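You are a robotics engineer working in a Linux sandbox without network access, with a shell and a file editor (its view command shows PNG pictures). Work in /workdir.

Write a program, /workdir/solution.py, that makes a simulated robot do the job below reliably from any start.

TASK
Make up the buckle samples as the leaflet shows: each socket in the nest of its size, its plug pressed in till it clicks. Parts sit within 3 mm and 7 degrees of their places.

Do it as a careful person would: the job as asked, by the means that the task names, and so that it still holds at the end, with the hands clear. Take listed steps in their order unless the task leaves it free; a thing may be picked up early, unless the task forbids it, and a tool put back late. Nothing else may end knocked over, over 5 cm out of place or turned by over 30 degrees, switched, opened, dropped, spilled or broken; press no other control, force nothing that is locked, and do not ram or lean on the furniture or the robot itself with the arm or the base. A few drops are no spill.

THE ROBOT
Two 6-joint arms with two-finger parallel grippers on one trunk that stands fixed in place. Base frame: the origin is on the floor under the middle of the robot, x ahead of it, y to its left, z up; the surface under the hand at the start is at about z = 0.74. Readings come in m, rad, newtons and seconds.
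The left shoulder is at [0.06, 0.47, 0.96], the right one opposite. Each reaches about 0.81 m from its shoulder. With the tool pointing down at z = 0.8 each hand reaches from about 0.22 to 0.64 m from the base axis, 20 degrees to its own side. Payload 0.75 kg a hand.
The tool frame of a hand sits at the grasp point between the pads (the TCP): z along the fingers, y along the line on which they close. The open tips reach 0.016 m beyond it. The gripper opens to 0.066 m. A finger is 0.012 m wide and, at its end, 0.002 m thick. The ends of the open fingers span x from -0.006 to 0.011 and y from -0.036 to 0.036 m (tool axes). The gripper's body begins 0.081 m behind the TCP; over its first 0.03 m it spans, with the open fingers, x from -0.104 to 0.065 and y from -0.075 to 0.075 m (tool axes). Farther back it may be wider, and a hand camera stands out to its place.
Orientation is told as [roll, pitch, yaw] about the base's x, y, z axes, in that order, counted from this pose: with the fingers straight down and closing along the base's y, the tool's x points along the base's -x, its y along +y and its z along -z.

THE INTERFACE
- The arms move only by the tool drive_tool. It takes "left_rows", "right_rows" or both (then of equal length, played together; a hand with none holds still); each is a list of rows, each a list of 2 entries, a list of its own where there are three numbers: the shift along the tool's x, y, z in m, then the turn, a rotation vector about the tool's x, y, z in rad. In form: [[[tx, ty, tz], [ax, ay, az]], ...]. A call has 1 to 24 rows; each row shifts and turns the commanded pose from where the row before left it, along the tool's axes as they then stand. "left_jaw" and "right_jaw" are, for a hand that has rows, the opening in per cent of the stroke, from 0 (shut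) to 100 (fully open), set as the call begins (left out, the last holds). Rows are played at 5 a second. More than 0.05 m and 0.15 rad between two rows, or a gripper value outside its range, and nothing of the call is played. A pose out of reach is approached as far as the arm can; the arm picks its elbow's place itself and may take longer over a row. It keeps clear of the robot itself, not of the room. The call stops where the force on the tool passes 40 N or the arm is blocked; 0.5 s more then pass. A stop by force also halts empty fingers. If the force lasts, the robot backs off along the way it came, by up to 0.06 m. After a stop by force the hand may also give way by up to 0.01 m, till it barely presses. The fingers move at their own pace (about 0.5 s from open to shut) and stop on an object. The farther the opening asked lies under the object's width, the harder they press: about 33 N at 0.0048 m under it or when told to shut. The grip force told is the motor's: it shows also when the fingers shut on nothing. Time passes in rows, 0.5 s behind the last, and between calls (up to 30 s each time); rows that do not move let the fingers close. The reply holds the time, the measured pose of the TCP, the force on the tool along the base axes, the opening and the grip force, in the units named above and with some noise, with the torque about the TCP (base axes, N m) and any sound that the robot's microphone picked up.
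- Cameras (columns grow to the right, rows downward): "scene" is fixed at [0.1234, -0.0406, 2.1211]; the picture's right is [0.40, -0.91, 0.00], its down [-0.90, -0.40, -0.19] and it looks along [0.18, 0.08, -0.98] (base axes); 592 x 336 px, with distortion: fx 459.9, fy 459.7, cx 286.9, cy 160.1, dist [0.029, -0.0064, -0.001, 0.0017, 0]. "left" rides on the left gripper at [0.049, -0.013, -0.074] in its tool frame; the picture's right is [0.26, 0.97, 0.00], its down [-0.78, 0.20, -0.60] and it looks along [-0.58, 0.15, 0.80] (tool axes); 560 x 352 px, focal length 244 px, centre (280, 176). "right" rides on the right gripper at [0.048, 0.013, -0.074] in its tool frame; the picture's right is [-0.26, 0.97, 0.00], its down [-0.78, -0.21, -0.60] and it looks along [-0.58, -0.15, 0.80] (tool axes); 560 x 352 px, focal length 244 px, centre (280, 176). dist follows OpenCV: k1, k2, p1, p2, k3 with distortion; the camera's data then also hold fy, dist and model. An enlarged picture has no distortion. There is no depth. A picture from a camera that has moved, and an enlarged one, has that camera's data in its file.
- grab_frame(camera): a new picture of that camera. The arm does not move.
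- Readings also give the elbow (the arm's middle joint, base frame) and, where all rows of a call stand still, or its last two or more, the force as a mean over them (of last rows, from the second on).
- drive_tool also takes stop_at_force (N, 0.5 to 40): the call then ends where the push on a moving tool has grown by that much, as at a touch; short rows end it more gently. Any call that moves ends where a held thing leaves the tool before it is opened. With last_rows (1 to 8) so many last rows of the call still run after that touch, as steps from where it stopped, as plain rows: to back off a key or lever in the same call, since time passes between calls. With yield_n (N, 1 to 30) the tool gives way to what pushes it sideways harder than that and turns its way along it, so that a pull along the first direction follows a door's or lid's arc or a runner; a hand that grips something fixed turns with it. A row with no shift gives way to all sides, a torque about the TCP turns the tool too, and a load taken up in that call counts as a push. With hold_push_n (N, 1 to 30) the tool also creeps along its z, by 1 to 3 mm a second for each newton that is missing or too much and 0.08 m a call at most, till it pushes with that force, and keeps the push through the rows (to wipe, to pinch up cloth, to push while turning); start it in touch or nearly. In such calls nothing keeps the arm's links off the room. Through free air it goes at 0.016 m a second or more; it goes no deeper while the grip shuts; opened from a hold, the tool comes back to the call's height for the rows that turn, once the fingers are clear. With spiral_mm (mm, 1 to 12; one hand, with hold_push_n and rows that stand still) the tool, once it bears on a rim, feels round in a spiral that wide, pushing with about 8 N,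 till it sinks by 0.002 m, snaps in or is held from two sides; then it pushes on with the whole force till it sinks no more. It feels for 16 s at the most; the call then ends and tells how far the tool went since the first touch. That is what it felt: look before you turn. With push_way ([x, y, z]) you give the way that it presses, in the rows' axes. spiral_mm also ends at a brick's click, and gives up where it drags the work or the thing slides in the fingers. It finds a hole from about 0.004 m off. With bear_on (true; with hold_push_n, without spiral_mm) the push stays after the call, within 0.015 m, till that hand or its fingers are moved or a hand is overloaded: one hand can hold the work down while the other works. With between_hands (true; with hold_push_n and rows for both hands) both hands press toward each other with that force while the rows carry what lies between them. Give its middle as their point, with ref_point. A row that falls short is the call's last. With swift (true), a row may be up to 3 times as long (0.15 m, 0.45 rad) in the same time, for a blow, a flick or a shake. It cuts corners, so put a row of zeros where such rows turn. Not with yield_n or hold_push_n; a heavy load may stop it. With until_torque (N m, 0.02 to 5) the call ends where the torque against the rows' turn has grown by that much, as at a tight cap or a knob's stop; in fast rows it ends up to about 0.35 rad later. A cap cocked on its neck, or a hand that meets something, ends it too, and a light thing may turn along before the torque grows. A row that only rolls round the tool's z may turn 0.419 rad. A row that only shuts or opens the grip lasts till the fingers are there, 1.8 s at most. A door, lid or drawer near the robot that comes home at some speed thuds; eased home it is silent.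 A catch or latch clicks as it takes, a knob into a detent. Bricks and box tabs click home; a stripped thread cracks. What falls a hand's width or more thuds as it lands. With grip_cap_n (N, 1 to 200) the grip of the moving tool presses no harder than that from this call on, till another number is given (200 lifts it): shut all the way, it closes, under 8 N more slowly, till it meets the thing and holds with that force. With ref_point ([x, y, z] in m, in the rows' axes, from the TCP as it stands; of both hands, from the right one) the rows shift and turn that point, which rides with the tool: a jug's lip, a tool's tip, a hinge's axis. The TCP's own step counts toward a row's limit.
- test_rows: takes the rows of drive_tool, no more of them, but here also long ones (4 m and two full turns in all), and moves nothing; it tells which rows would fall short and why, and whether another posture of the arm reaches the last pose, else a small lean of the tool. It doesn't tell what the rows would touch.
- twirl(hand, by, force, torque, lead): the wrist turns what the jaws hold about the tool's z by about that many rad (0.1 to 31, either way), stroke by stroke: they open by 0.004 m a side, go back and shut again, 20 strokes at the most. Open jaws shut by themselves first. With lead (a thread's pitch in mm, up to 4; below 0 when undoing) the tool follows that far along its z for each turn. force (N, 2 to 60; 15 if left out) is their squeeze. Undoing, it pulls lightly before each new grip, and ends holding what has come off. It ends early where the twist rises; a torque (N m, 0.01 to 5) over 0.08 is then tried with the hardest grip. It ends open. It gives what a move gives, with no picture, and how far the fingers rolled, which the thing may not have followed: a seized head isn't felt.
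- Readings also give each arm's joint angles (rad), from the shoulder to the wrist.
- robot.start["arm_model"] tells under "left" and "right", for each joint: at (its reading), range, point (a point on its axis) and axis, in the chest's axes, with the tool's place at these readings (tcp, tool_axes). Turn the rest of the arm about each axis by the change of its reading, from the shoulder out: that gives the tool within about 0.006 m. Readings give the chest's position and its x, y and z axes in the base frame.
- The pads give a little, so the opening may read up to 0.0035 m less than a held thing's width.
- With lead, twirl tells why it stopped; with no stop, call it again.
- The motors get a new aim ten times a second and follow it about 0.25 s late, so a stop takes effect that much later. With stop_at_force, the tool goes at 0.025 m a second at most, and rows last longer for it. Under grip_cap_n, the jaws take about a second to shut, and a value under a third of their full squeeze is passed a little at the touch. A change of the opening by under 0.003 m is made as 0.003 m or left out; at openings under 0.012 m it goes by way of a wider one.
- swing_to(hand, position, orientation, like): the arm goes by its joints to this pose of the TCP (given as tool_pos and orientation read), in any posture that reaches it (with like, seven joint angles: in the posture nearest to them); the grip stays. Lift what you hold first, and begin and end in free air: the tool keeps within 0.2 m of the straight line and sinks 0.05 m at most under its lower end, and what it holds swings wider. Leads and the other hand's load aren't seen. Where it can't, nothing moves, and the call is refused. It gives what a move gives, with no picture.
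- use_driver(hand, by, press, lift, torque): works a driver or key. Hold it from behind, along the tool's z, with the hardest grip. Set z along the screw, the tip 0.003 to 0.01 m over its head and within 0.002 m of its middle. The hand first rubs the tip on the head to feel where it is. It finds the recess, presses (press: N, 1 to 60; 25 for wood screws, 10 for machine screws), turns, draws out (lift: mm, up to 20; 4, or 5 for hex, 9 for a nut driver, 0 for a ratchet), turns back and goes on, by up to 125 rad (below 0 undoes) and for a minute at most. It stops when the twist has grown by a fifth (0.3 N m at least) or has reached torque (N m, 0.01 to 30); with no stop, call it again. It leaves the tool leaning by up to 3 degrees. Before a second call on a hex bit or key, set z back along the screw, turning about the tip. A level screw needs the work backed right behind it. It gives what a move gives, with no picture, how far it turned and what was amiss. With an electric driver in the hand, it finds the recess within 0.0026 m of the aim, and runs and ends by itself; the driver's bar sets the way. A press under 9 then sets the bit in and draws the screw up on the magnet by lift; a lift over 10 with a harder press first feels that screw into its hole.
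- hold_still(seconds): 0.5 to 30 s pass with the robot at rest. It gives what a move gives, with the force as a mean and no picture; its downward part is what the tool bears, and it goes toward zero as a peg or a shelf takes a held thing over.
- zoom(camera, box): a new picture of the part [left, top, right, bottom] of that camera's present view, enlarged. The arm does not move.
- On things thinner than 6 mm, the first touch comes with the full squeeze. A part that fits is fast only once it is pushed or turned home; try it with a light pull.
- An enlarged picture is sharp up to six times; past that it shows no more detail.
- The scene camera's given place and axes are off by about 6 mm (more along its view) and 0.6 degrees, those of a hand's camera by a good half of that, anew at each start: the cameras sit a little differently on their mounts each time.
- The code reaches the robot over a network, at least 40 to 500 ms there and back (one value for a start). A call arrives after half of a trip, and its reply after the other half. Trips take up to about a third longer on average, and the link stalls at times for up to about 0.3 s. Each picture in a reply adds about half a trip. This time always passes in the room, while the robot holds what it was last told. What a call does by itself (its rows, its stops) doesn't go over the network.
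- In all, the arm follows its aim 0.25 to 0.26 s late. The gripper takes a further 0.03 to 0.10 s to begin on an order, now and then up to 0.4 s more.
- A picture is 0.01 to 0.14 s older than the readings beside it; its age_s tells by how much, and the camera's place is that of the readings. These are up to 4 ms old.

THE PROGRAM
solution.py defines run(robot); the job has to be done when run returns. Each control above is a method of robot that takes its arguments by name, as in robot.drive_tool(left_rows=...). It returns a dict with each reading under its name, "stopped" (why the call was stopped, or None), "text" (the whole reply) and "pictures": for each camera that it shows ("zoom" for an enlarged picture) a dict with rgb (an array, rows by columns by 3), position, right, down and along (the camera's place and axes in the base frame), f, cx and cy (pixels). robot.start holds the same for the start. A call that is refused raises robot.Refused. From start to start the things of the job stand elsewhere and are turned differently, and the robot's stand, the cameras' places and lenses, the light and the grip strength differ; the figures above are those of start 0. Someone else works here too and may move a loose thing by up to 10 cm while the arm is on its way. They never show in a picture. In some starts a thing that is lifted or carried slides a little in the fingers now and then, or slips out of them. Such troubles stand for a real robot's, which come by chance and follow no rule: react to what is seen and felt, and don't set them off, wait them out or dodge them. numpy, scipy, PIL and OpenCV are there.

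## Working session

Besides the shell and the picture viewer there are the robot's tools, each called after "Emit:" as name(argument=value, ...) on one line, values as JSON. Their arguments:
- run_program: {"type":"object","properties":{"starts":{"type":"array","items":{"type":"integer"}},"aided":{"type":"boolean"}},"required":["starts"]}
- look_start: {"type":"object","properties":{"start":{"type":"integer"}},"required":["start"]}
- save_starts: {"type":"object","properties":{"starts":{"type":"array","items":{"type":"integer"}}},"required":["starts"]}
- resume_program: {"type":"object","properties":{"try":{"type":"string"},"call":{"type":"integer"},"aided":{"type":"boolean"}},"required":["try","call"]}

Start 0 reads:
time_s: 0.0
left_tool_pos: [0.3085, 0.1745, 1.0605]
left_orientation: [0.017, 0.014, -0.002]
left_ft_force: [-0.3, 0.9, 0.7]
left_wrist_torque: [-0.02, 0.03, -0.02]
left_grip_width: 0.066
left_grasp_force: 0.0
left_joint angles: [0.873, 0.105, 0.0, 1.438, 0.0, 1.621, 0.869]
left_elbow: [0.1181, 0.4011, 1.252]
right_tool_pos: [0.3912, -0.1433, 0.9754]
right_orientation: [-0.015, 0.016, 0.005]
right_ft_force: [-0.8, 1.2, -0.8]
right_wrist_torque: [0.0, 0.01, 0.03]
right_grip_width: 0.066
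right_grasp_force: 0.0
right_joint angles: [0.778, 0.401, 0.0, 1.295, 0.0, 1.468, 0.773]
right_elbow: [0.1829, -0.349, 1.2132]
chest position: [0.0001, -0.0, 0.9599]
chest axes: [[1.0, 0.0, 0.0], [0.0, 1.0, 0.0], [0.0, 0.0, 1.0]]
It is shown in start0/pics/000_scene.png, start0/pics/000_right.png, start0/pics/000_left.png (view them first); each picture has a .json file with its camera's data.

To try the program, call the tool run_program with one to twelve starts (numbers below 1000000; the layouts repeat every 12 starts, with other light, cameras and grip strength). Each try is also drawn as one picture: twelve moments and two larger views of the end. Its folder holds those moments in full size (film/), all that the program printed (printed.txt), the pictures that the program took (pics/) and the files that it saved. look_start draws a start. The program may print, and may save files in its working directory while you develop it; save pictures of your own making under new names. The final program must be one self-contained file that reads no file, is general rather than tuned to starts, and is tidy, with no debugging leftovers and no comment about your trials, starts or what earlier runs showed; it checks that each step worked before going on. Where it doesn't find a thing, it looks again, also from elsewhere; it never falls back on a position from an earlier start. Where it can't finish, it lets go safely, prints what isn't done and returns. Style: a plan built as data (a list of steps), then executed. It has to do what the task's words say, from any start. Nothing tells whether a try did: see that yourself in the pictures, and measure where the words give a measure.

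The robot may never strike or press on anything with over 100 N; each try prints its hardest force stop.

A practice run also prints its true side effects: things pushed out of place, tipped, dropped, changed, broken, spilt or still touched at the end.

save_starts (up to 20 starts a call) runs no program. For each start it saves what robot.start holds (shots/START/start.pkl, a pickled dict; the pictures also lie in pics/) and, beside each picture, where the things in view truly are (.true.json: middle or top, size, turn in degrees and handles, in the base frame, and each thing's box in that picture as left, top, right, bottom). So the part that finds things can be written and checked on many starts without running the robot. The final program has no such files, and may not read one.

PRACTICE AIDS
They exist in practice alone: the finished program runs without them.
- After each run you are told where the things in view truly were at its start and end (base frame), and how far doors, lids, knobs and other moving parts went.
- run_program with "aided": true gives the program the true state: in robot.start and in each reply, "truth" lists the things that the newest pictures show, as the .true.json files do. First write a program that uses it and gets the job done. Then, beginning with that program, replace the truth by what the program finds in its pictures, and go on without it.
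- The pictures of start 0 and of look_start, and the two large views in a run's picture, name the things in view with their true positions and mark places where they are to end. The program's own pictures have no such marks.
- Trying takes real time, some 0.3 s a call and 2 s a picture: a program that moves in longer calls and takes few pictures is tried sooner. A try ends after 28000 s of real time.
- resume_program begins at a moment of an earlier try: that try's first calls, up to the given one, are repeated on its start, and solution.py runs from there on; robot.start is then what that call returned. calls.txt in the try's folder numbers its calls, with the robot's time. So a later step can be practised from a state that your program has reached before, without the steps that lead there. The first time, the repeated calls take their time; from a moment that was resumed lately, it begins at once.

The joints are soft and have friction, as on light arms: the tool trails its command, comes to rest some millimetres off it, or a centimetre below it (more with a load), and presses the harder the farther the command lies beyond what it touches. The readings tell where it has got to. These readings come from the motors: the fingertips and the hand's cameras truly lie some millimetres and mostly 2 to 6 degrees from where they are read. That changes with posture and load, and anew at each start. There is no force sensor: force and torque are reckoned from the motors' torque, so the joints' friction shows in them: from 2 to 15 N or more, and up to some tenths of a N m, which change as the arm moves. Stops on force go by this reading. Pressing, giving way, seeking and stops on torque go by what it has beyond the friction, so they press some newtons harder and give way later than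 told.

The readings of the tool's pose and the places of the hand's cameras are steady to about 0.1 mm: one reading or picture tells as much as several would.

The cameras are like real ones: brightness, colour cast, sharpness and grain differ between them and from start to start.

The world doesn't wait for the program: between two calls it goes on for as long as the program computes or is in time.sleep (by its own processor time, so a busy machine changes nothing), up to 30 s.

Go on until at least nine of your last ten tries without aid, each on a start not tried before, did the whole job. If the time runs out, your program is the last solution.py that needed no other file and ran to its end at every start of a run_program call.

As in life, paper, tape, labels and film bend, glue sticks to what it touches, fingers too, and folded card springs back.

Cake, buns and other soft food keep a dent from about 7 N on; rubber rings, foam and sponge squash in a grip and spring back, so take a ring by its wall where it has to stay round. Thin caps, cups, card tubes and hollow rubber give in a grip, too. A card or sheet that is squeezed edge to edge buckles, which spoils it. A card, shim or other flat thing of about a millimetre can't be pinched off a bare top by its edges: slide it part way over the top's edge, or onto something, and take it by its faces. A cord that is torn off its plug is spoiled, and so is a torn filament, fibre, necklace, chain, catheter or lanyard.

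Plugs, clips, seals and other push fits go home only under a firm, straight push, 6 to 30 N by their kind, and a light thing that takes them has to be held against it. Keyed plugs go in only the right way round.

```bash
cd /workdir; ls -laR . | head -50; cat start0/pics/*.json; nproc; free -g; python3 -c "import cv2, scipy, numpy; print(cv2.__version__, scipy.__version__, numpy.__version__)"
```

```text
.:
total 16
drwxr-xr-x  4 agent agent 4096 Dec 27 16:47 .
drwxr-xr-x 22 root  root  4096 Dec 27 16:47 ..
drwxr-xr-x  2 agent agent 4096 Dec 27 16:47 pics
drwxr-xr-x  3 agent agent 4096 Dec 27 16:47 start0

./pics:
total 8
drwxr-xr-x 2 agent agent 4096 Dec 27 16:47 .
drwxr-xr-x 4 agent agent 4096 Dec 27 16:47 ..

./start0:
total 12
drwxr-xr-x 3 agent agent 4096 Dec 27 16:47 .
drwxr-xr-x 4 agent agent 4096 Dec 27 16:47 ..
drwxr-xr-x 2 agent agent 4096 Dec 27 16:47 pics

./start0/pics:
total 836
drwxr-xr-x 2 agent agent   4096 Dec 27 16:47 .
drwxr-xr-x 3 agent agent   4096 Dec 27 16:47 ..
-rw-r--r-- 1 agent agent    197 Jan  1  1970 000_left.json
-rw-r--r-- 1 agent agent 264455 Jan  1  1970 000_left.png
-rw-r--r-- 1 agent agent    197 Jan  1  1970 000_right.json
-rw-r--r-- 1 agent agent 294407 Jan  1  1970 000_right.png
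-rw-r--r-- 1 agent agent    276 Jan  1  1970 000_scene.json
-rw-r--r-- 1 agent agent 271656 Jan  1  1970 000_scene.png
{"position": [0.2617, 0.1608, 1.1348], "right": [-0.2544, 0.9668, 0.0214], "down": [0.7847, 0.1935, 0.589], "along": [0.5653, 0.1666, -0.8079], "f": 244.1, "cx": 280.0, "cy": 176.0, "age_s": 0.117}{"position": [0.3436, -0.1297, 1.05], "right": [0.2508, 0.9678, -0.019], "down": [0.7867, -0.1925, 0.5865], "along": [0.564, -0.1621, -0.8098], "f": 244.1, "cx": 280.0, "cy": 176.0, "age_s": 0.106}{"position": [0.1234, -0.0406, 2.1211], "right": [0.4049, -0.9144, 0.0], "down": [-0.8968, -0.3972, -0.1948], "along": [0.1781, 0.0789, -0.9809], "f": 459.9, "cx": 286.9, "cy": 160.1, "fy": 459.7, "dist": [0.029, -0.0064, -0.001, 0.0017, 0], "model": "radial", "age_s": 0.109}2
               total        used        free      shared  buff/cache   available
Mem:               3           0           3           0           0           3
Swap:              0           0           0
4.12.0 1.16.1 2.3.5
```

View /workdir/start0/pics/000_scene.png

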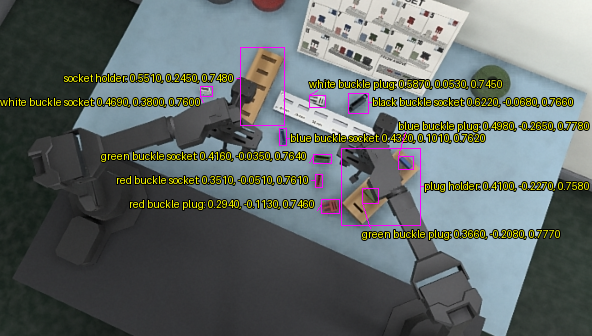

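View /workdir/start0/pics/000_right.png

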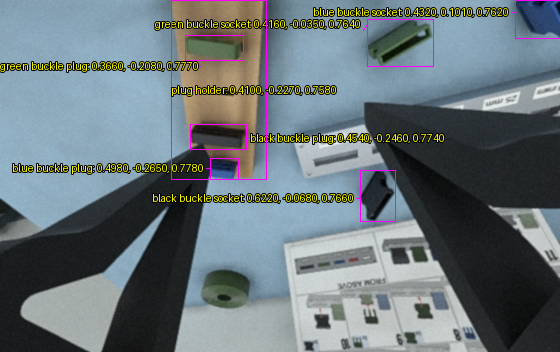

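View /workdir/start0/pics/000_left.png

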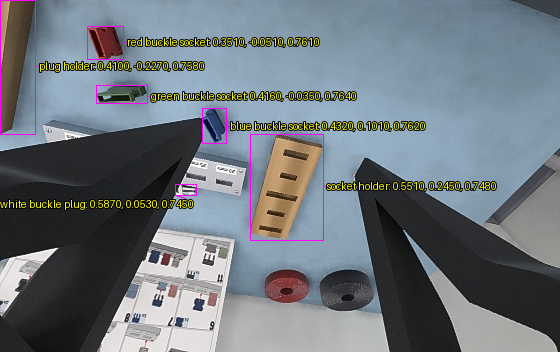

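Emit:
save_starts(starts=[0,1,2,3,4,5,6,7,8,9,10,11])

```text
shots/0: start.pkl, pics/000_scene.true.json, pics/000_right.true.json, pics/000_left.true.json
shots/1: start.pkl, pics/000_scene.true.json, pics/000_right.true.json, pics/000_left.true.json
shots/2: start.pkl, pics/000_scene.true.json, pics/000_right.true.json, pics/000_left.true.json
shots/3: start.pkl, pics/000_scene.true.json, pics/000_right.true.json, pics/000_left.true.json
shots/4: start.pkl, pics/000_scene.true.json, pics/000_right.true.json, pics/000_left.true.json
shots/5: start.pkl, pics/000_scene.true.json, pics/000_right.true.json, pics/000_left.true.json
shots/6: start.pkl, pics/000_scene.true.json, pics/000_right.true.json, pics/000_left.true.json
shots/7: start.pkl, pics/000_scene.true.json, pics/000_right.true.json, pics/000_left.true.json
shots/8: start.pkl, pics/000_scene.true.json, pics/000_right.true.json, pics/000_left.true.json
shots/9: start.pkl, pics/000_scene.true.json, pics/000_right.true.json, pics/000_left.true.json
shots/10: start.pkl, pics/000_scene.true.json, pics/000_right.true.json, pics/000_left.true.json
shots/11: start.pkl, pics/000_scene.true.json, pics/000_right.true.json, pics/000_left.true.json
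```

Emit:
look_start(start=1)

```text
time_s: 0.0
left_tool_pos: [0.3661, 0.2011, 1.0059]
left_orientation: [0.015, 0.016, -0.003]
left_ft_force: [-0.5, 0.4, -0.1]
left_wrist_torque: [-0.04, 0.0, 0.0]
left_grip_width: 0.066
left_grasp_force: 0.2
left_joint angles: [0.721, 0.187, 0.0, 1.511, 0.0, 1.466, 0.717]
left_elbow: [0.1459, 0.3939, 1.2439]
right_tool_pos: [0.3326, -0.1156, 0.9805]
right_orientation: [-0.017, 0.014, 0.005]
right_ft_force: [-0.5, -0.1, 0.2]
right_wrist_torque: [-0.01, -0.03, -0.01]
right_grip_width: 0.066
right_grasp_force: 0.0
right_joint angles: [0.915, 0.335, 0.0, 1.382, 0.002, 1.449, 0.909]
right_elbow: [0.1538, -0.347, 1.224]
chest position: [-0.0, -0.0001, 0.9601]
chest axes: [[1.0, 0.0, 0.0], [0.0, 1.0, 0.0], [0.0, 0.0, 1.0]]
pictures: runs/002_start1/pics/000_scene.png, runs/002_start1/pics/000_right.png, runs/002_start1/pics/000_left.png
```

```bash
cd /workdir; cat shots/0/pics/000_scene.true.json; echo; cat shots/0/pics/000_left.true.json; echo; python3 -c "
import pickle
d=pickle.load(open('shots/0/start.pkl','rb'))
for k,v in d.items():
    if k=='pictures':
        for c,p in v.items(): print(c,{a:(b if a!='rgb' else b.shape) for a,b in p.items()})
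    else: print(k,':',v)
"; ls shots/0/pics
```

```text
{"time_s": 0.0, "things": [{"name": "white buckle socket", "centre": [0.469, 0.38, 0.76], "size": [0.03, 0.011, 0.04], "yaw": -75.0, "tilt": 0, "foot_top_z": [0.74, 0.78], "box": [200, 86, 212, 96]}, {"name": "red buckle socket", "centre": [0.351, -0.051, 0.761], "size": [0.035, 0.011, 0.042], "yaw": 15.0, "tilt": 0, "foot_top_z": [0.74, 0.782], "box": [315, 174, 322, 187]}, {"name": "blue buckle socket", "centre": [0.432, 0.101, 0.762], "size": [0.042, 0.012, 0.045], "yaw": 35.0, "tilt": 0, "foot_top_z": [0.74, 0.785], "box": [279, 128, 286, 145]}, {"name": "green buckle socket", "centre": [0.416, -0.035, 0.764], "size": [0.048, 0.012, 0.047], "yaw": -74.0, "tilt": 0, "foot_top_z": [0.74, 0.787], "box": [313, 154, 331, 163]}, {"name": "black buckle socket", "centre": [0.622, -0.068, 0.766], "size": [0.06, 0.013, 0.052], "yaw": 150.0, "tilt": 0, "foot_top_z": [0.74, 0.792], "box": [348, 93, 368, 113]}, {"name": "white buckle plug", "centre": [0.587, 0.053, 0.745], "size": [0.03, 0.011, 0.047], "yaw": 9.0, "tilt": 90, "foot_top_z": [0.74, 0.751], "box": [309, 95, 325, 107]}, {"name": "red buckle plug", "centre": [0.294, -0.113, 0.746], "size": [0.035, 0.011, 0.049], "yaw": 38.0, "tilt": 90, "foot_top_z": [0.74, 0.751], "box": [321, 199, 339, 213]}, {"name": "blue buckle plug", "centre": [0.498, -0.265, 0.778], "size": [0.042, 0.012, 0.052], "yaw": -113.0, "tilt": 0, "foot_top_z": [0.752, 0.804], "box": [398, 156, 413, 169]}, {"name": "green buckle plug", "centre": [0.366, -0.208, 0.777], "size": [0.048, 0.012, 0.054], "yaw": -113.0, "tilt": 0, "foot_top_z": [0.75, 0.804], "box": [362, 188, 378, 203]}, {"name": "black buckle plug", "centre": [0.454, -0.246, 0.774], "size": [0.06, 0.013, 0.059], "yaw": -113.0, "tilt":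 0, "foot_top_z": [0.745, 0.804]}, {"name": "plug holder", "centre": [0.41, -0.227, 0.758], "size": [0.084, 0.24, 0.036], "yaw": -113.0, "tilt": 0, "foot_top_z": [0.74, 0.776], "box": [341, 148, 420, 225]}, {"name": "socket holder", "centre": [0.551, 0.245, 0.748], "size": [0.084, 0.24, 0.016], "yaw": -90.0, "tilt": 0, "foot_top_z": [0.74, 0.756], "box": [240, 47, 284, 125]}]}
{"time_s": 0.0, "things": [{"name": "white buckle socket", "centre": [0.469, 0.38, 0.76], "size": [0.03, 0.011, 0.04], "yaw": -75.0, "tilt": 0, "foot_top_z": [0.74, 0.78]}, {"name": "red buckle socket", "centre": [0.351, -0.051, 0.761], "size": [0.035, 0.011, 0.042], "yaw": 15.0, "tilt": 0, "foot_top_z": [0.74, 0.782], "box": [87, 26, 123, 59]}, {"name": "blue buckle socket", "centre": [0.432, 0.101, 0.762], "size": [0.042, 0.012, 0.045], "yaw": 35.0, "tilt": 0, "foot_top_z": [0.74, 0.785], "box": [202, 108, 226, 143]}, {"name": "green buckle socket", "centre": [0.416, -0.035, 0.764], "size": [0.048, 0.012, 0.047], "yaw": -74.0, "tilt": 0, "foot_top_z": [0.74, 0.787], "box": [96, 85, 147, 103]}, {"name": "black buckle socket", "centre": [0.622, -0.068, 0.766], "size": [0.06, 0.013, 0.052], "yaw": 150.0, "tilt": 0, "foot_top_z": [0.74, 0.792]}, {"name": "white buckle plug", "centre": [0.587, 0.053, 0.745], "size": [0.03, 0.011, 0.047], "yaw": 9.0, "tilt": 90, "foot_top_z": [0.74, 0.751], "box": [175, 184, 196, 195]}, {"name": "red buckle plug", "centre": [0.294, -0.113, 0.746], "size": [0.035, 0.011, 0.049], "yaw": 38.0, "tilt": 90, "foot_top_z": [0.74, 0.751]}, {"name": "blue buckle plug", "centre": [0.498, -0.265, 0.778], "size": [0.042, 0.012, 0.052], "yaw": -113.0, "tilt": 0, "foot_top_z": [0.752, 0.804]}, {"name": "green buckle plug", "centre": [0.366, -0.208, 0.777], "size": [0.048, 0.012, 0.054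], "yaw": -113.0, "tilt": 0, "foot_top_z": [0.75, 0.804]}, {"name": "black buckle plug", "centre": [0.454, -0.246, 0.774], "size": [0.06, 0.013, 0.059], "yaw": -113.0, "tilt": 0, "foot_top_z": [0.745, 0.804]}, {"name": "plug holder", "centre": [0.41, -0.227, 0.758], "size": [0.084, 0.24, 0.036], "yaw": -113.0, "tilt": 0, "foot_top_z": [0.74, 0.776], "box": [0, 0, 35, 134]}, {"name": "socket holder", "centre": [0.551, 0.245, 0.748], "size": [0.084, 0.24, 0.016], "yaw": -90.0, "tilt": 0, "foot_top_z": [0.74, 0.756], "box": [250, 134, 323, 240]}]}
stopped : None
text : time_s: 0.0
left_tool_pos: [0.3085, 0.1745, 1.0605]
left_orientation: [0.017, 0.014, -0.002]
left_ft_force: [-0.3, 0.9, 0.7]
left_wrist_torque: [-0.02, 0.03, -0.02]
left_grip_width: 0.066
left_grasp_force: 0.0
left_joint angles: [0.873, 0.105, 0.0, 1.438, 0.0, 1.621, 0.869]
left_elbow: [0.1181, 0.4011, 1.252]
right_tool_pos: [0.3912, -0.1433, 0.9754]
right_orientation: [-0.015, 0.016, 0.005]
right_ft_force: [-0.8, 1.2, -0.8]
right_wrist_torque: [0.0, 0.01, 0.03]
right_grip_width: 0.066
right_grasp_force: 0.0
right_joint angles: [0.778, 0.401, 0.0, 1.295, 0.0, 1.468, 0.773]
right_elbow: [0.1829, -0.349, 1.2132]
chest position: [0.0001, -0.0, 0.9599]
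chest axes: [[1.0, 0.0, 0.0], [0.0, 1.0, 0.0], [0.0, 0.0, 1.0]]
time_s : 0.0
left_tool_pos : [0.3085, 0.1745, 1.0605]
left_orientation : [0.017, 0.014, -0.002]
left_ft_force : [-0.3, 0.9, 0.7]
left_wrist_torque : [-0.02, 0.03, -0.02]
left_grip_width : 0.066
left_grasp_force : 0.0
left_joint angles : [0.873, 0.105, 0.0, 1.438, 0.0, 1.621, 0.869]
left_elbow : [0.1181, 0.4011, 1.252]
right_tool_pos : [0.3912, -0.1433, 0.9754]
right_orientation : [-0.015, 0.016, 0.005]
right_ft_force : [-0.8, 1.2, -0.8]
right_wrist_torque : [0.0, 0.01, 0.03]
right_grip_width : 0.066
right_grasp_force : 0.0
right_joint angles : [0.778, 0.401, 0.0, 1.295, 0.0, 1.468, 0.773]
right_elbow : [0.1829, -0.349, 1.2132]
chest position : [0.0001, -0.0, 0.9599]
chest axes : [[1.0, 0.0, 0.0], [0.0, 1.0, 0.0], [0.0, 0.0, 1.0]]
scene {'position': array([ 0.1234, -0.0406,  2.1211]), 'right': array([ 0.4049, -0.9144,  0.    ]), 'down': array([-0.8968, -0.3972, -0.1948]), 'along': array([ 0.1781,  0.0789, -0.9809]), 'f': 459.9, 'cx': 286.9, 'cy': 160.1, 'fy': 459.7, 'dist': array([ 0.029 , -0.0064, -0.001 ,  0.0017,  0.    ]), 'model': 'radial', 'age_s': 0.109, 'rgb': (336, 592, 3)}
right {'position': array([ 0.3436, -0.1297,  1.05  ]), 'right': array([ 0.2508,  0.9678, -0.019 ]), 'down': array([ 0.7867, -0.1925,  0.5865]), 'along': array([ 0.564 , -0.1621, -0.8098]), 'f': 244.1, 'cx': 280.0, 'cy': 176.0, 'age_s': 0.106, 'rgb': (352, 560, 3)}
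left {'position': array([0.2617, 0.1608, 1.1348]), 'right': array([-0.2544,  0.9668,  0.0214]), 'down': array([0.7847, 0.1935, 0.589 ]), 'along': array([ 0.5653,  0.1666, -0.8079]), 'f': 244.1, 'cx': 280.0, 'cy': 176.0, 'age_s': 0.117, 'rgb': (352, 560, 3)}
arm_model : {'left': {'at': [0.87232, 0.10524, 0.0, 1.43885, -0.0007, 1.62071, 0.86935], 'range': [[-3.05433, 3.05433], [-1.81514, 1.22173], [0.0, 0.0], [0.03491, 3.10669], [-3.05433, 3.05433], [-1.8326, 2.19911], [-3.05433, 3.05433]], 'point': [[0.06, 0.47, -0.048], [0.06, 0.47, 0.0], [0.06, 0.47, 0.0], [0.1183, 0.4005, 0.2921], [0.2469, 0.2474, 0.2975], [0.3112, 0.1709, 0.3001], [0.3097, 0.1728, 0.1954]], 'axis': [[0.0, 0.0, -1.0], [0.7658, 0.643, 0.0], [0.0, 0.0, 0.0], [0.7658, 0.643, 0.0], [-0.6428, 0.7656, -0.0268], [0.7658, 0.6431, 0.0007], [0.0143, -0.0181, 0.9997]], 'slides': [False, False, False, False, False, False, False], 'tcp': [0.3084, 0.1745, 0.1004], 'tool_axes': [[-0.9999, 0.0021, 0.0135], [0.0023, 0.9998, 0.0181], [-0.0135, 0.0181, -0.9997]]}, 'right': {'at': [0.77842, 0.4016, 0.0, 1.29469, 0.0007, 1.46765, 0.77301], 'range': [[-3.05433, 3.05433], [-1.81514, 1.22173], [0.0, 0.0], [0.03491, 3.10669], [-3.05433, 3.05433], [-1.8326, 2.19911], [-3.05433, 3.05433]], 'point': [[0.06, -0.47, -0.0481], [0.06, -0.47, 0.0], [0.06, -0.47, 0.0], [0.1825, -0.3492, 0.2528], [0.3238, -0.2098, 0.2278], [0.3945, -0.1402, 0.2153], [0.3927, -0.1418, 0.1105]], 'axis': [[0.0, 0.0, 1.0], [-0.7021, 0.712, 0.0], [0.0, 0.0, 0.0], [-0.7021, 0.712, 0.0], [0.7064, 0.6966, -0.1253], [-0.7021, 0.7121, 0.0007], [-0.0165, -0.0152, -0.9997]], 'slides': [False, False, False, False, False, False, False], 'tcp': [0.3912, -0.1432, 0.0156], 'tool_axes': [[-0.9999, -0.0044, 0.0158], [-0.0047, 0.9999, -0.0152], [-0.0157, -0.0152, -0.9998]]}}
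000_left.json
000_left.png
000_left.true.json
000_right.json
000_right.png
000_right.true.json
000_scene.json
000_scene.png
000_scene.true.json
```

```bash
cd /workdir; mkdir -p my; python3 -c "
import cv2,numpy as np,pickle
ims=[]
for s in range(12):
    d=pickle.load(open(f'shots/{s}/start.pkl','rb'))
    im=d['pictures']['scene']['rgb'][:,:,::-1].copy()
    cv2.putText(im,str(s),(5,20),0,0.7,(0,255,255),2)
    ims.append(im)
    print(im.shape)
cv2.imwrite('my/scenes_a.png',np.vstack([np.hstack(ims[i:i+2]) for i in (0,2,4)]))
cv2.imwrite('my/scenes_b.png',np.vstack([np.hstack(ims[i:i+2]) for i in (6,8,10)]))
"
```

```text
(336, 592, 3)
(336, 592, 3)
(336, 592, 3)
(336, 592, 3)
(336, 592, 3)
(336, 592, 3)
(336, 592, 3)
(336, 592, 3)
(336, 592, 3)
(336, 592, 3)
(336, 592, 3)
(336, 592, 3)
```

View /workdir/my/scenes_a.png

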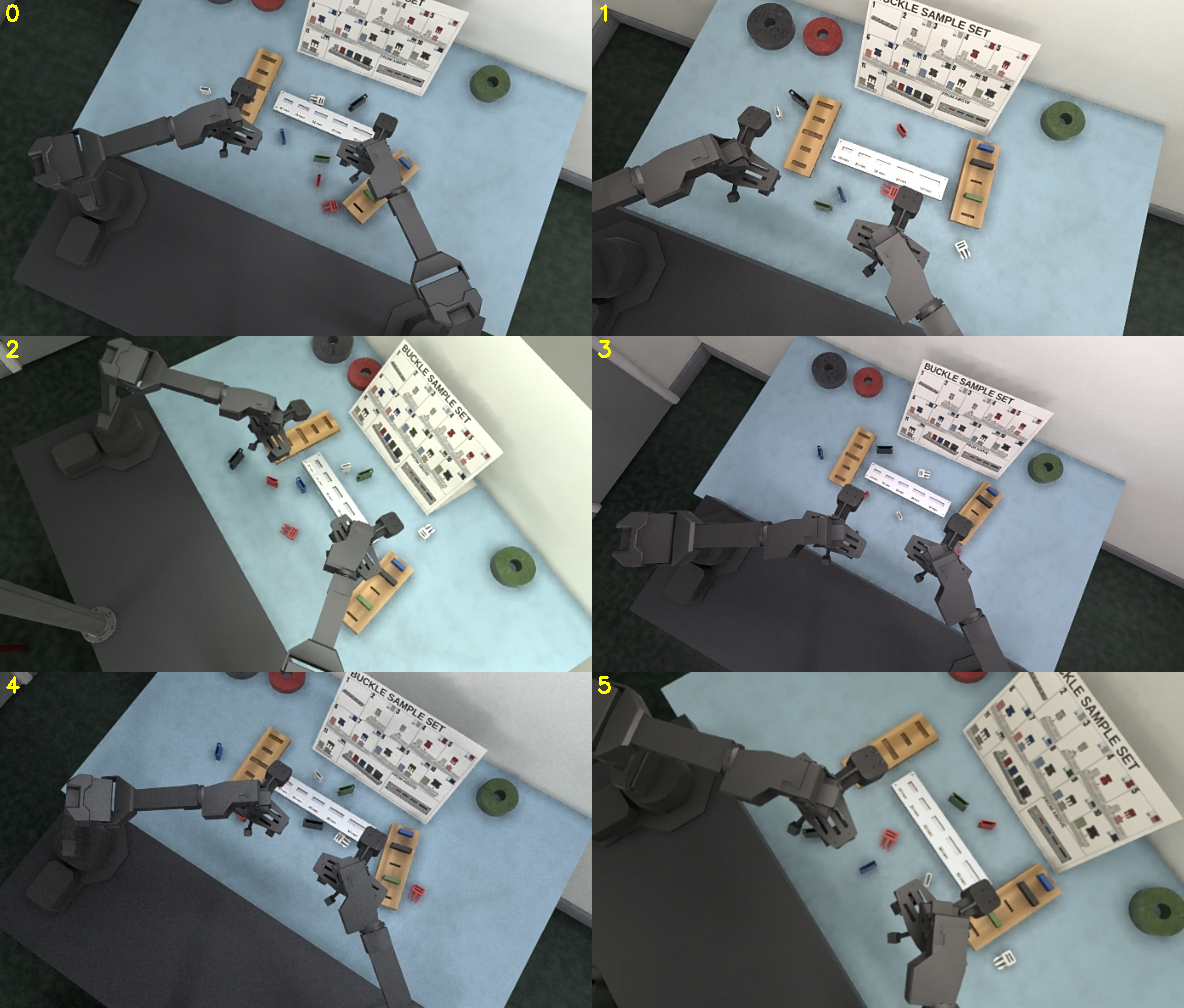

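View /workdir/my/scenes_b.png

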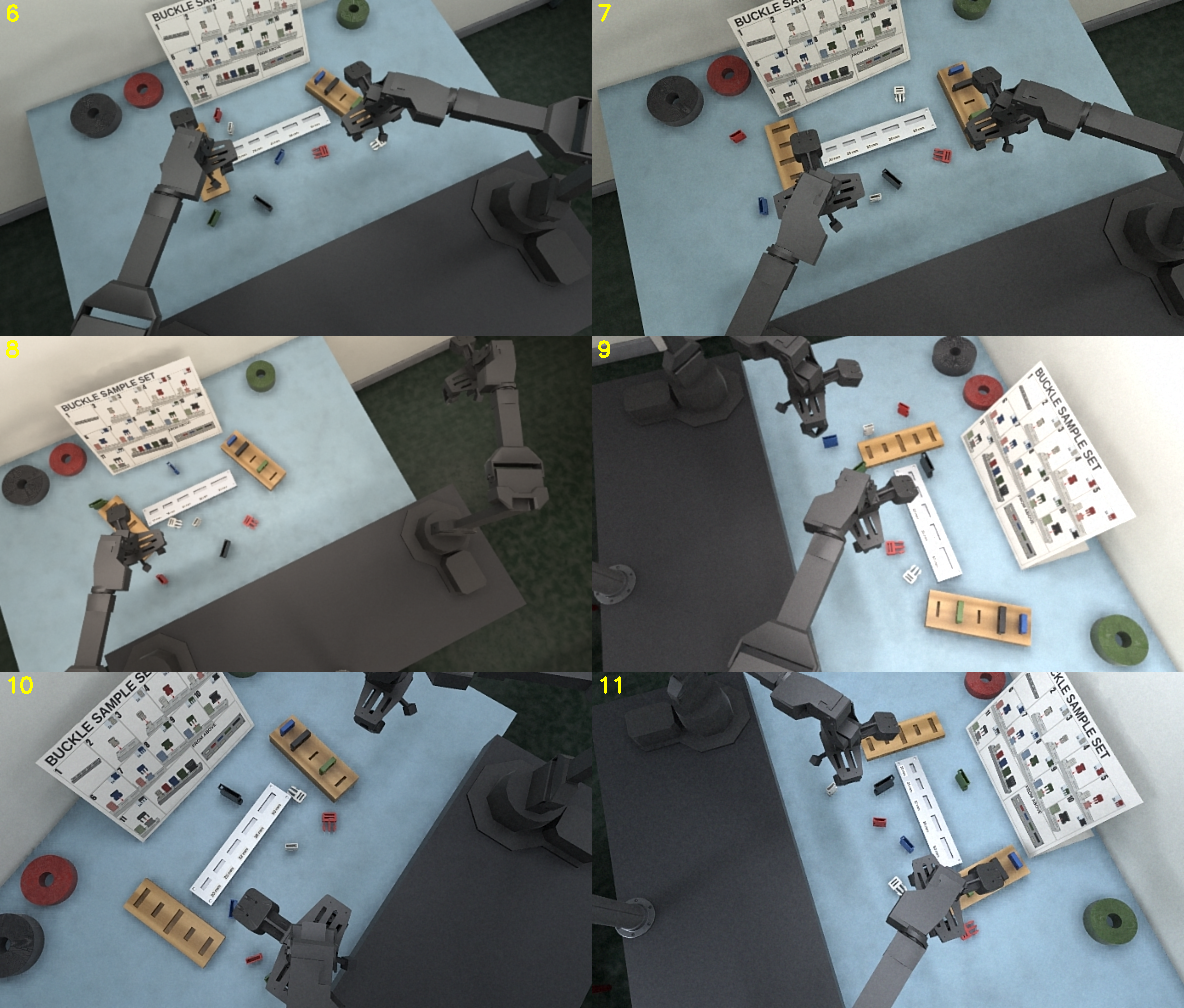

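```bash
cd /workdir; python3 -c "
import json
for s in range(12):
    d=json.load(open(f'shots/{s}/pics/000_scene.true.json'))
    print('start',s)
    for t in d['things']:
        print('  ',t['name'].replace('buckle ',''),t['centre'],t['size'],t['yaw'],t['tilt'],t['foot_top_z'], {k:v for k,v in t.items() if k not in ('name','centre','size','yaw','tilt','foot_top_z','box')} or '')
"
```

```text
start 0
   white socket [0.469, 0.38, 0.76] [0.03, 0.011, 0.04] -75.0 0 [0.74, 0.78] 
   red socket [0.351, -0.051, 0.761] [0.035, 0.011, 0.042] 15.0 0 [0.74, 0.782] 
   blue socket [0.432, 0.101, 0.762] [0.042, 0.012, 0.045] 35.0 0 [0.74, 0.785] 
   green socket [0.416, -0.035, 0.764] [0.048, 0.012, 0.047] -74.0 0 [0.74, 0.787] 
   black socket [0.622, -0.068, 0.766] [0.06, 0.013, 0.052] 150.0 0 [0.74, 0.792] 
   white plug [0.587, 0.053, 0.745] [0.03, 0.011, 0.047] 9.0 90 [0.74, 0.751] 
   red plug [0.294, -0.113, 0.746] [0.035, 0.011, 0.049] 38.0 90 [0.74, 0.751] 
   blue plug [0.498, -0.265, 0.778] [0.042, 0.012, 0.052] -113.0 0 [0.752, 0.804] 
   green plug [0.366, -0.208, 0.777] [0.048, 0.012, 0.054] -113.0 0 [0.75, 0.804] 
   black plug [0.454, -0.246, 0.774] [0.06, 0.013, 0.059] -113.0 0 [0.745, 0.804] 
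   plug holder [0.41, -0.227, 0.758] [0.084, 0.24, 0.036] -113.0 0 [0.74, 0.776] 
   socket holder [0.551, 0.245, 0.748] [0.084, 0.24, 0.016] -90.0 0 [0.74, 0.756] 
start 1
   white socket [0.572, 0.309, 0.76] [0.03, 0.011, 0.04] 37.0 0 [0.74, 0.78] 
   red socket [0.651, -0.044, 0.761] [0.035, 0.011, 0.042] -126.0 0 [0.74, 0.782] 
   blue socket [0.417, 0.047, 0.762] [0.042, 0.012, 0.045] 42.0 0 [0.74, 0.785] 
   green socket [0.371, 0.083, 0.764] [0.048, 0.012, 0.047] -86.0 0 [0.74, 0.787] 
   black socket [0.632, 0.269, 0.766] [0.06, 0.013, 0.052] 72.0 0 [0.74, 0.792] 
   white plug [0.396, -0.315, 0.745] [0.03, 0.011, 0.047] 134.0 90 [0.74, 0.751] 
   red plug [0.477, -0.071, 0.746] [0.035, 0.011, 0.049] -5.0 90 [0.74, 0.751] 
   blue plug [0.677, -0.281, 0.778] [0.042, 0.012, 0.052] -86.0 0 [0.752, 0.804] 
   green plug [0.533, -0.29, 0.777] [0.048, 0.012, 0.054] -86.0 0 [0.75, 0.804] 
   black plug [0.629, -0.284, 0.774] [0.06, 0.013, 0.059] -86.0 0 [0.745, 0.804] 
   socket holder [0.551, 0.195, 0.748] [0.084, 0.24, 0.016] -90.0 0 [0.74, 0.756] 
   plug holder [0.581, -0.287, 0.758] [0.084, 0.24, 0.036] -86.0 0 [0.74, 0.776] 
start 2
   white socket [0.607, 0.077, 0.76] [0.03, 0.011, 0.04] -16.0 0 [0.74, 0.78] 
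   red socket [0.388, 0.151, 0.761] [0.035, 0.011, 0.042] -53.0 0 [0.74, 0.782] 
   blue socket [0.458, 0.097, 0.762] [0.042, 0.012, 0.045] -90.0 0 [0.74, 0.785] 
   green socket [0.643, 0.026, 0.764] [0.048, 0.012, 0.047] -9.0 0 [0.74, 0.787] 
   black socket [0.329, 0.273, 0.766] [0.06, 0.013, 0.052] 25.0 0 [0.74, 0.792] 
   white plug [0.706, -0.212, 0.745] [0.03, 0.011, 0.047] -85.0 90 [0.74, 0.751] 
   red plug [0.354, -0.006, 0.746] [0.035, 0.011, 0.049] 29.0 90 [0.74, 0.751] 
   blue plug [0.561, -0.257, 0.778] [0.042, 0.012, 0.052] -74.0 0 [0.752, 0.804] 
   green plug [0.422, -0.295, 0.777] [0.048, 0.012, 0.054] -74.0 0 [0.75, 0.804] 
   black plug [0.514, -0.27, 0.774] [0.06, 0.013, 0.059] -74.0 0 [0.745, 0.804] 
   plug holder [0.468, -0.282, 0.758] [0.084, 0.24, 0.036] -74.0 0 [0.74, 0.776] 
   socket holder [0.551, 0.245, 0.748] [0.084, 0.24, 0.016] -90.0 0 [0.74, 0.756] 
start 3
   white socket [0.43, -0.019, 0.76] [0.03, 0.011, 0.04] 54.0 0 [0.74, 0.78] 
   red socket [0.438, 0.129, 0.761] [0.035, 0.011, 0.042] 158.0 0 [0.74, 0.782] 
   blue socket [0.506, 0.359, 0.762] [0.042, 0.012, 0.045] 36.0 0 [0.74, 0.785] 
   green socket [0.29, 0.099, 0.764] [0.048, 0.012, 0.047] 148.0 0 [0.74, 0.787] 
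   black socket [0.63, 0.146, 0.766] [0.06, 0.013, 0.052] -64.0 0 [0.74, 0.792] 
   white plug [0.621, -0.03, 0.745] [0.03, 0.011, 0.047] -165.0 90 [0.74, 0.751] 
   red plug [0.41, -0.256, 0.746] [0.035, 0.011, 0.049] 179.0 90 [0.74, 0.751] 
   blue plug [0.661, -0.274, 0.778] [0.042, 0.012, 0.052] -102.0 0 [0.752, 0.804] 
   green plug [0.52, -0.243, 0.777] [0.048, 0.012, 0.054] -102.0 0 [0.75, 0.804] 
   black plug [0.614, -0.264, 0.774] [0.06, 0.013, 0.059] -102.0 0 [0.745, 0.804] 
   plug holder [0.567, -0.253, 0.758] [0.084, 0.24, 0.036] -102.0 0 [0.74, 0.776] 
start 4
   white socket [0.609, 0.066, 0.76] [0.03, 0.011, 0.04] -110.0 0 [0.74, 0.78] 
   red socket [0.377, 0.191, 0.761] [0.035, 0.011, 0.042] -99.0 0 [0.74, 0.782] 
   blue socket [0.51, 0.368, 0.762] [0.042, 0.012, 0.045] -158.0 0 [0.74, 0.785] 
   green socket [0.617, -0.029, 0.764] [0.048, 0.012, 0.047] -41.0 0 [0.74, 0.787] 
   black socket [0.472, -0.004, 0.766] [0.06, 0.013, 0.052] 112.0 0 [0.74, 0.792] 
   white plug [0.483, -0.101, 0.745] [0.03, 0.011, 0.047] 175.0 90 [0.74, 0.751] 
   red plug [0.463, -0.361, 0.746] [0.035, 0.011, 0.049] -88.0 90 [0.74, 0.751] 
   blue plug [0.589, -0.244, 0.778] [0.042, 0.012, 0.052] -77.0 0 [0.752, 0.804] 
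   green plug [0.449, -0.277, 0.777] [0.048, 0.012, 0.054] -77.0 0 [0.75, 0.804] 
   black plug [0.542, -0.255, 0.774] [0.06, 0.013, 0.059] -77.0 0 [0.745, 0.804] 
   socket holder [0.551, 0.245, 0.748] [0.084, 0.24, 0.016] -90.0 0 [0.74, 0.756] 
   plug holder [0.495, -0.266, 0.758] [0.084, 0.24, 0.036] -77.0 0 [0.74, 0.776] 
start 5
   white socket [0.445, -0.025, 0.76] [0.03, 0.011, 0.04] 40.0 0 [0.74, 0.78] 
   red socket [0.638, 0.006, 0.761] [0.035, 0.011, 0.042] -44.0 0 [0.74, 0.782] 
   blue socket [0.344, 0.075, 0.762] [0.042, 0.012, 0.045] 176.0 0 [0.74, 0.785] 
   green socket [0.613, 0.089, 0.764] [0.048, 0.012, 0.047] 107.0 0 [0.74, 0.787] 
   black socket [0.287, 0.212, 0.766] [0.06, 0.013, 0.052] -26.0 0 [0.74, 0.792] 
   white plug [0.49, -0.271, 0.745] [0.03, 0.011, 0.047] 85.0 90 [0.74, 0.751] 
   red plug [0.422, 0.106, 0.746] [0.035, 0.011, 0.049] 121.0 90 [0.74, 0.751] 
   blue plug [0.66, -0.174, 0.778] [0.042, 0.012, 0.052] -90.0 0 [0.752, 0.804] 
   green plug [0.516, -0.174, 0.777] [0.048, 0.012, 0.054] -90.0 0 [0.75, 0.804] 
   black plug [0.612, -0.174, 0.774] [0.06, 0.013, 0.059] -90.0 0 [0.745, 0.804] 
   plug holder [0.564, -0.174, 0.758] [0.084, 0.24, 0.036] -90.0 0 [0.74, 0.776] 
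   socket holder [0.551, 0.295, 0.748] [0.084, 0.24, 0.016] -90.0 0 [0.74, 0.756] 
start 6
   white socket [0.61, 0.13, 0.76] [0.03, 0.011, 0.04] 150.0 0 [0.74, 0.78] 
   red socket [0.67, 0.151, 0.761] [0.035, 0.011, 0.042] 143.0 0 [0.74, 0.782] 
   blue socket [0.463, 0.028, 0.762] [0.042, 0.012, 0.045] -54.0 0 [0.74, 0.785] 
   green socket [0.37, 0.274, 0.764] [0.048, 0.012, 0.047] 132.0 0 [0.74, 0.787] 
   black socket [0.352, 0.129, 0.766] [0.06, 0.013, 0.052] 31.0 0 [0.74, 0.792] 
   white plug [0.383, -0.27, 0.745] [0.03, 0.011, 0.047] 10.0 90 [0.74, 0.751] 
   red plug [0.431, -0.096, 0.746] [0.035, 0.011, 0.049] -7.0 90 [0.74, 0.751] 
   blue plug [0.646, -0.193, 0.778] [0.042, 0.012, 0.052] -65.0 0 [0.752, 0.804] 
   green plug [0.515, -0.254, 0.777] [0.048, 0.012, 0.054] -65.0 0 [0.75, 0.804] 
   black plug [0.602, -0.213, 0.774] [0.06, 0.013, 0.059] -65.0 0 [0.745, 0.804] 
   socket holder [0.551, 0.245, 0.748] [0.084, 0.24, 0.016] -90.0 0 [0.74, 0.756] 
   plug holder [0.559, -0.234, 0.758] [0.084, 0.24, 0.036] -65.0 0 [0.74, 0.776] 
start 7
   white socket [0.374, 0.113, 0.76] [0.03, 0.011, 0.04] 83.0 0 [0.74, 0.78] 
   red socket [0.663, 0.412, 0.761] [0.035, 0.011, 0.042] -76.0 0 [0.74, 0.782] 
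   blue socket [0.452, 0.398, 0.762] [0.042, 0.012, 0.045] -11.0 0 [0.74, 0.785] 
   green socket [0.455, 0.205, 0.764] [0.048, 0.012, 0.047] 30.0 0 [0.74, 0.787] 
   black socket [0.404, 0.055, 0.766] [0.06, 0.013, 0.052] -151.0 0 [0.74, 0.792] 
   white plug [0.636, -0.057, 0.745] [0.03, 0.011, 0.047] 74.0 90 [0.74, 0.751] 
   red plug [0.425, -0.102, 0.746] [0.035, 0.011, 0.049] -31.0 90 [0.74, 0.751] 
   blue plug [0.633, -0.223, 0.778] [0.042, 0.012, 0.052] -88.0 0 [0.752, 0.804] 
   green plug [0.489, -0.227, 0.777] [0.048, 0.012, 0.054] -88.0 0 [0.75, 0.804] 
   black plug [0.585, -0.224, 0.774] [0.06, 0.013, 0.059] -88.0 0 [0.745, 0.804] 
   plug holder [0.537, -0.226, 0.758] [0.084, 0.24, 0.036] -88.0 0 [0.74, 0.776] 
   socket holder [0.551, 0.295, 0.748] [0.084, 0.24, 0.016] -90.0 0 [0.74, 0.756] 
start 8
   white socket [0.442, 0.211, 0.76] [0.03, 0.011, 0.04] -57.0 0 [0.74, 0.78] 
   red socket [0.317, 0.389, 0.761] [0.035, 0.011, 0.042] -161.0 0 [0.74, 0.782] 
   blue socket [0.656, 0.212, 0.762] [0.042, 0.012, 0.045] -163.0 0 [0.74, 0.785] 
   green socket [0.649, 0.491, 0.764] [0.048, 0.012, 0.047] -88.0 0 [0.74, 0.787] 
   black socket [0.316, 0.16, 0.766] [0.06, 0.013, 0.052] -41.0 0 [0.74, 0.792] 
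   white plug [0.476, 0.282, 0.745] [0.03, 0.011, 0.047] 141.0 90 [0.74, 0.751] 
   red plug [0.363, 0.045, 0.746] [0.035, 0.011, 0.049] 124.0 90 [0.74, 0.751] 
   blue plug [0.648, -0.018, 0.778] [0.042, 0.012, 0.052] -67.0 0 [0.752, 0.804] 
   green plug [0.515, -0.074, 0.777] [0.048, 0.012, 0.054] -67.0 0 [0.75, 0.804] 
   black plug [0.604, -0.037, 0.774] [0.06, 0.013, 0.059] -67.0 0 [0.745, 0.804] 
   socket holder [0.529, 0.429, 0.748] [0.084, 0.24, 0.016] -71.0 0 [0.74, 0.756] 
start 9
   white socket [0.476, 0.266, 0.76] [0.03, 0.011, 0.04] 179.0 0 [0.74, 0.78] 
   red socket [0.597, 0.3, 0.761] [0.035, 0.011, 0.042] 127.0 0 [0.74, 0.782] 
   blue socket [0.358, 0.261, 0.762] [0.042, 0.012, 0.045] 176.0 0 [0.74, 0.785] 
   green socket [0.408, 0.143, 0.764] [0.048, 0.012, 0.047] -155.0 0 [0.74, 0.787] 
   black socket [0.593, 0.098, 0.766] [0.06, 0.013, 0.052] -87.0 0 [0.74, 0.792] 
   white plug [0.45, -0.174, 0.745] [0.03, 0.011, 0.047] -60.0 90 [0.74, 0.751] 
   red plug [0.432, -0.094, 0.746] [0.035, 0.011, 0.049] -103.0 90 [0.74, 0.751] 
   blue plug [0.641, -0.369, 0.778] [0.042, 0.012, 0.052] -119.0 0 [0.752, 0.804] 
   green plug [0.515, -0.3, 0.777] [0.048, 0.012, 0.054] -119.0 0 [0.75, 0.804] 
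   black plug [0.599, -0.346, 0.774] [0.06, 0.013, 0.059] -119.0 0 [0.745, 0.804] 
   socket holder [0.551, 0.195, 0.748] [0.084, 0.24, 0.016] -90.0 0 [0.74, 0.756] 
   plug holder [0.557, -0.323, 0.758] [0.084, 0.24, 0.036] -119.0 0 [0.74, 0.776] 
start 10
   white socket [0.427, -0.109, 0.76] [0.03, 0.011, 0.04] 36.0 0 [0.74, 0.78] 
   red socket [0.348, 0.151, 0.761] [0.035, 0.011, 0.042] -126.0 0 [0.74, 0.782] 
   blue socket [0.454, 0.091, 0.762] [0.042, 0.012, 0.045] -60.0 0 [0.74, 0.785] 
   green socket [0.29, 0.151, 0.764] [0.048, 0.012, 0.047] -110.0 0 [0.74, 0.787] 
   black socket [0.628, -0.13, 0.766] [0.06, 0.013, 0.052] 4.0 0 [0.74, 0.792] 
   white plug [0.498, -0.231, 0.745] [0.03, 0.011, 0.047] -91.0 90 [0.74, 0.751] 
   red plug [0.387, -0.218, 0.746] [0.035, 0.011, 0.049] 34.0 90 [0.74, 0.751] 
   blue plug [0.61, -0.351, 0.778] [0.042, 0.012, 0.052] -101.0 0 [0.752, 0.804] 
   green plug [0.468, -0.323, 0.777] [0.048, 0.012, 0.054] -101.0 0 [0.75, 0.804] 
   black plug [0.563, -0.342, 0.774] [0.06, 0.013, 0.059] -101.0 0 [0.745, 0.804] 
   plug holder [0.515, -0.332, 0.758] [0.084, 0.24, 0.036] -101.0 0 [0.74, 0.776] 
   socket holder [0.551, 0.195, 0.748] [0.084, 0.24, 0.016] -90.0 0 [0.74, 0.756] 
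start 11
   white socket [0.309, 0.193, 0.76] [0.03, 0.011, 0.04] 27.0 0 [0.74, 0.78] 
   red socket [0.401, 0.06, 0.761] [0.035, 0.011, 0.042] -25.0 0 [0.74, 0.782] 
   blue socket [0.447, -0.023, 0.762] [0.042, 0.012, 0.045] 112.0 0 [0.74, 0.785] 
   green socket [0.657, 0.1, 0.764] [0.048, 0.012, 0.047] 96.0 0 [0.74, 0.787] 
   black socket [0.447, 0.156, 0.766] [0.06, 0.013, 0.052] -166.0 0 [0.74, 0.792] 
   white plug [0.389, -0.117, 0.745] [0.03, 0.011, 0.047] -157.0 90 [0.74, 0.751] 
   red plug [0.515, -0.275, 0.746] [0.035, 0.011, 0.049] -84.0 90 [0.74, 0.751] 
   blue plug [0.683, -0.159, 0.778] [0.042, 0.012, 0.052] -82.0 0 [0.752, 0.804] 
   green plug [0.54, -0.18, 0.777] [0.048, 0.012, 0.054] -82.0 0 [0.75, 0.804] 
   black plug [0.635, -0.166, 0.774] [0.06, 0.013, 0.059] -82.0 0 [0.745, 0.804] 
   plug holder [0.588, -0.173, 0.758] [0.084, 0.24, 0.036] -82.0 0 [0.74, 0.776] 
   socket holder [0.551, 0.295, 0.748] [0.084, 0.24, 0.016] -90.0 0 [0.74, 0.756] 
```

```bash
cd /workdir; cat > solution.py <<'EOF'
import numpy as np, cv2
def run(robot):
    print([k for k in dir(robot) if not k.startswith('_')])
    def z(box,name,cam='scene'):
        r=robot.zoom(camera=cam,box=box)
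        p=r['pictures']['zoom']
        print(name,r['text'],{a:(b if a!='rgb' else b.shape) for a,b in p.items()}, list(r.keys()))
    z([250,0,460,140],'leaflet')
    z([255,0,355,70],'leaflet1')
    z([345,10,455,80],'leaflet2')
    z([255,50,355,120],'leaflet3')
    z([330,70,430,140],'leaflet4')
    z([235,130,365,210],'fixture')
    z([340,130,420,230],'plugs')
    z([350,230,390,270],'wplug')
    z([170,80,260,180],'sockh')
    z([215,180,265,220],'socks')
EOF
```

```text
(no output)
```

Emit:
run_program(starts=[1], aided=true)

```text
start 1: the program ran to its end; ended at 1 s after 10 calls; force stops 0; side effects: none; picture: runs/003_start1/film.png
truly, at the start (base frame, m): white buckle socket middle [0.572, 0.309, 0.76], turned 37.0 degrees; red buckle socket middle [0.651, -0.044, 0.761], turned -126.0 degrees; blue buckle socket middle [0.417, 0.047, 0.762], turned 42.0 degrees; green buckle socket middle [0.371, 0.083, 0.764], turned -86.0 degrees; black buckle socket middle [0.632, 0.269, 0.766], turned 72.0 degrees; white buckle plug middle [0.396, -0.315, 0.745], turned 134.0 degrees; red buckle plug middle [0.477, -0.071, 0.746], turned -5.0 degrees; blue buckle plug middle [0.677, -0.281, 0.778], turned -86.0 degrees; green buckle plug middle [0.533, -0.29, 0.777], turned -86.0 degrees; black buckle plug middle [0.629, -0.284, 0.774], turned -86.0 degrees; socket holder middle [0.551, 0.195, 0.748], turned -90.0 degrees; plug holder middle [0.581, -0.287, 0.758], turned -86.0 degrees
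truly, at the end (base frame, m): white buckle socket middle [0.572, 0.309, 0.76], turned 37.0 degrees; red buckle socket middle [0.651, -0.044, 0.761], turned -126.0 degrees; blue buckle socket middle [0.417, 0.047, 0.762], turned 42.0 degrees; green buckle socket middle [0.371, 0.083, 0.764], turned -86.0 degrees; black buckle socket middle [0.632, 0.269, 0.766], turned 72.0 degrees; white buckle plug middle [0.396, -0.315, 0.745], turned 134.0 degrees; red buckle plug middle [0.477, -0.071, 0.746], turned -5.0 degrees; blue buckle plug middle [0.677, -0.281, 0.778], turned -86.0 degrees; green buckle plug middle [0.533, -0.29, 0.777], turned -86.0 degrees; black buckle plug middle [0.629, -0.284, 0.774], turned -86.0 degrees; socket holder middle [0.551, 0.195, 0.748], turned -90.0 degrees; plug holder middle [0.581, -0.287, 0.758], turned -86.0 degrees
 'text', '4.80 times; it has an f, cx and cy of its own', 'truth', 'pictures']
leaflet4 4.78 times; it has an f, cx and cy of its own {'position': array([ 0.3267, -0.0885,  1.7481]), 'right': array([ 0.3504, -0.9366,  0.    ]), 'down': array([-0.9109, -0.3408, -0.2325]), 'along': array([ 0.2177,  0.0815, -0.9726]), 'f': 1700.1, 'cx': -146.9, 'cy': 429.7, 'age_s': 0.042, 'rgb': (335, 592, 3)} ['stopped', 'text', '4.78 times; it has an f, cx and cy of its own', 'truth', 'pictures']
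fixture 4.18 times; it has an f, cx and cy of its own {'position': array([ 0.3267, -0.0885,  1.7481]), 'right': array([ 0.3504, -0.9366,  0.    ]), 'down': array([-0.9109, -0.3408, -0.2325]), 'along': array([ 0.2177,  0.0815, -0.9726]), 'f': 1486.0, 'cx': 241.5, 'cy': 125.6, 'age_s': 0.048, 'rgb': (335, 592, 3)} ['stopped', 'text', '4.18 times; it has an f, cx and cy of its own', 'truth', 'pictures']
plugs 3.35 times; it has an f, cx and cy of its own {'position': array([ 0.3267, -0.0885,  1.7481]), 'right': array([ 0.3504, -0.9366,  0.    ]), 'down': array([-0.9109, -0.3408, -0.2325]), 'along': array([ 0.2177,  0.0815, -0.9726]), 'f': 1190.1, 'cx': -14.3, 'cy': 100.6, 'age_s': 0.045, 'rgb': (335, 592, 3)} ['stopped', 'text', '3.35 times; it has an f, cx and cy of its own', 'truth', 'pictures']
wplug 8.37 times; it has an f, cx and cy of its own {'position': array([ 0.3267, -0.0885,  1.7481]), 'right': array([ 0.3504, -0.9366,  0.    ]), 'down': array([-0.9109, -0.3408, -0.2325]), 'along': array([ 0.2177,  0.0815, -0.9726]), 'f': 2975.3, 'cx': -396.7, 'cy': -583.6, 'age_s': 0.018, 'rgb': (335, 592, 3)} ['stopped', 'text', '8.37 times; it has an f, cx and cy of its own', 'truth', 'pictures']
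sockh 3.35 times; it has an f, cx and cy of its own {'position': array([ 0.3267, -0.0885,  1.7481]), 'right': array([ 0.3504, -0.9366,  0.    ]), 'down': array([-0.9109, -0.3408, -0.2325]), 'along': array([ 0.2177,  0.0815, -0.9726]), 'f': 1190.1, 'cx': 536.4, 'cy': 267.9, 'age_s': 0.025, 'rgb': (335, 592, 3)} ['stopped', 'text', '3.35 times; it has an f, cx and cy of its own', 'truth', 'pictures']
socks 8.35 times; it has an f, cx and cy of its own {'position': array([ 0.3267, -0.0885,  1.7481]), 'right': array([ 0.3504, -0.9366,  0.    ]), 'down': array([-0.9109, -0.3408, -0.2325]), 'along': array([ 0.2177,  0.0815, -0.9726]), 'f': 2969.0, 'cx': 687.8, 'cy': -166.4, 'age_s': 0.021, 'rgb': (335, 592, 3)} ['stopped', 'text', '8.35 times; it has an f, cx and cy of its own', 'truth', 'pictures']
```

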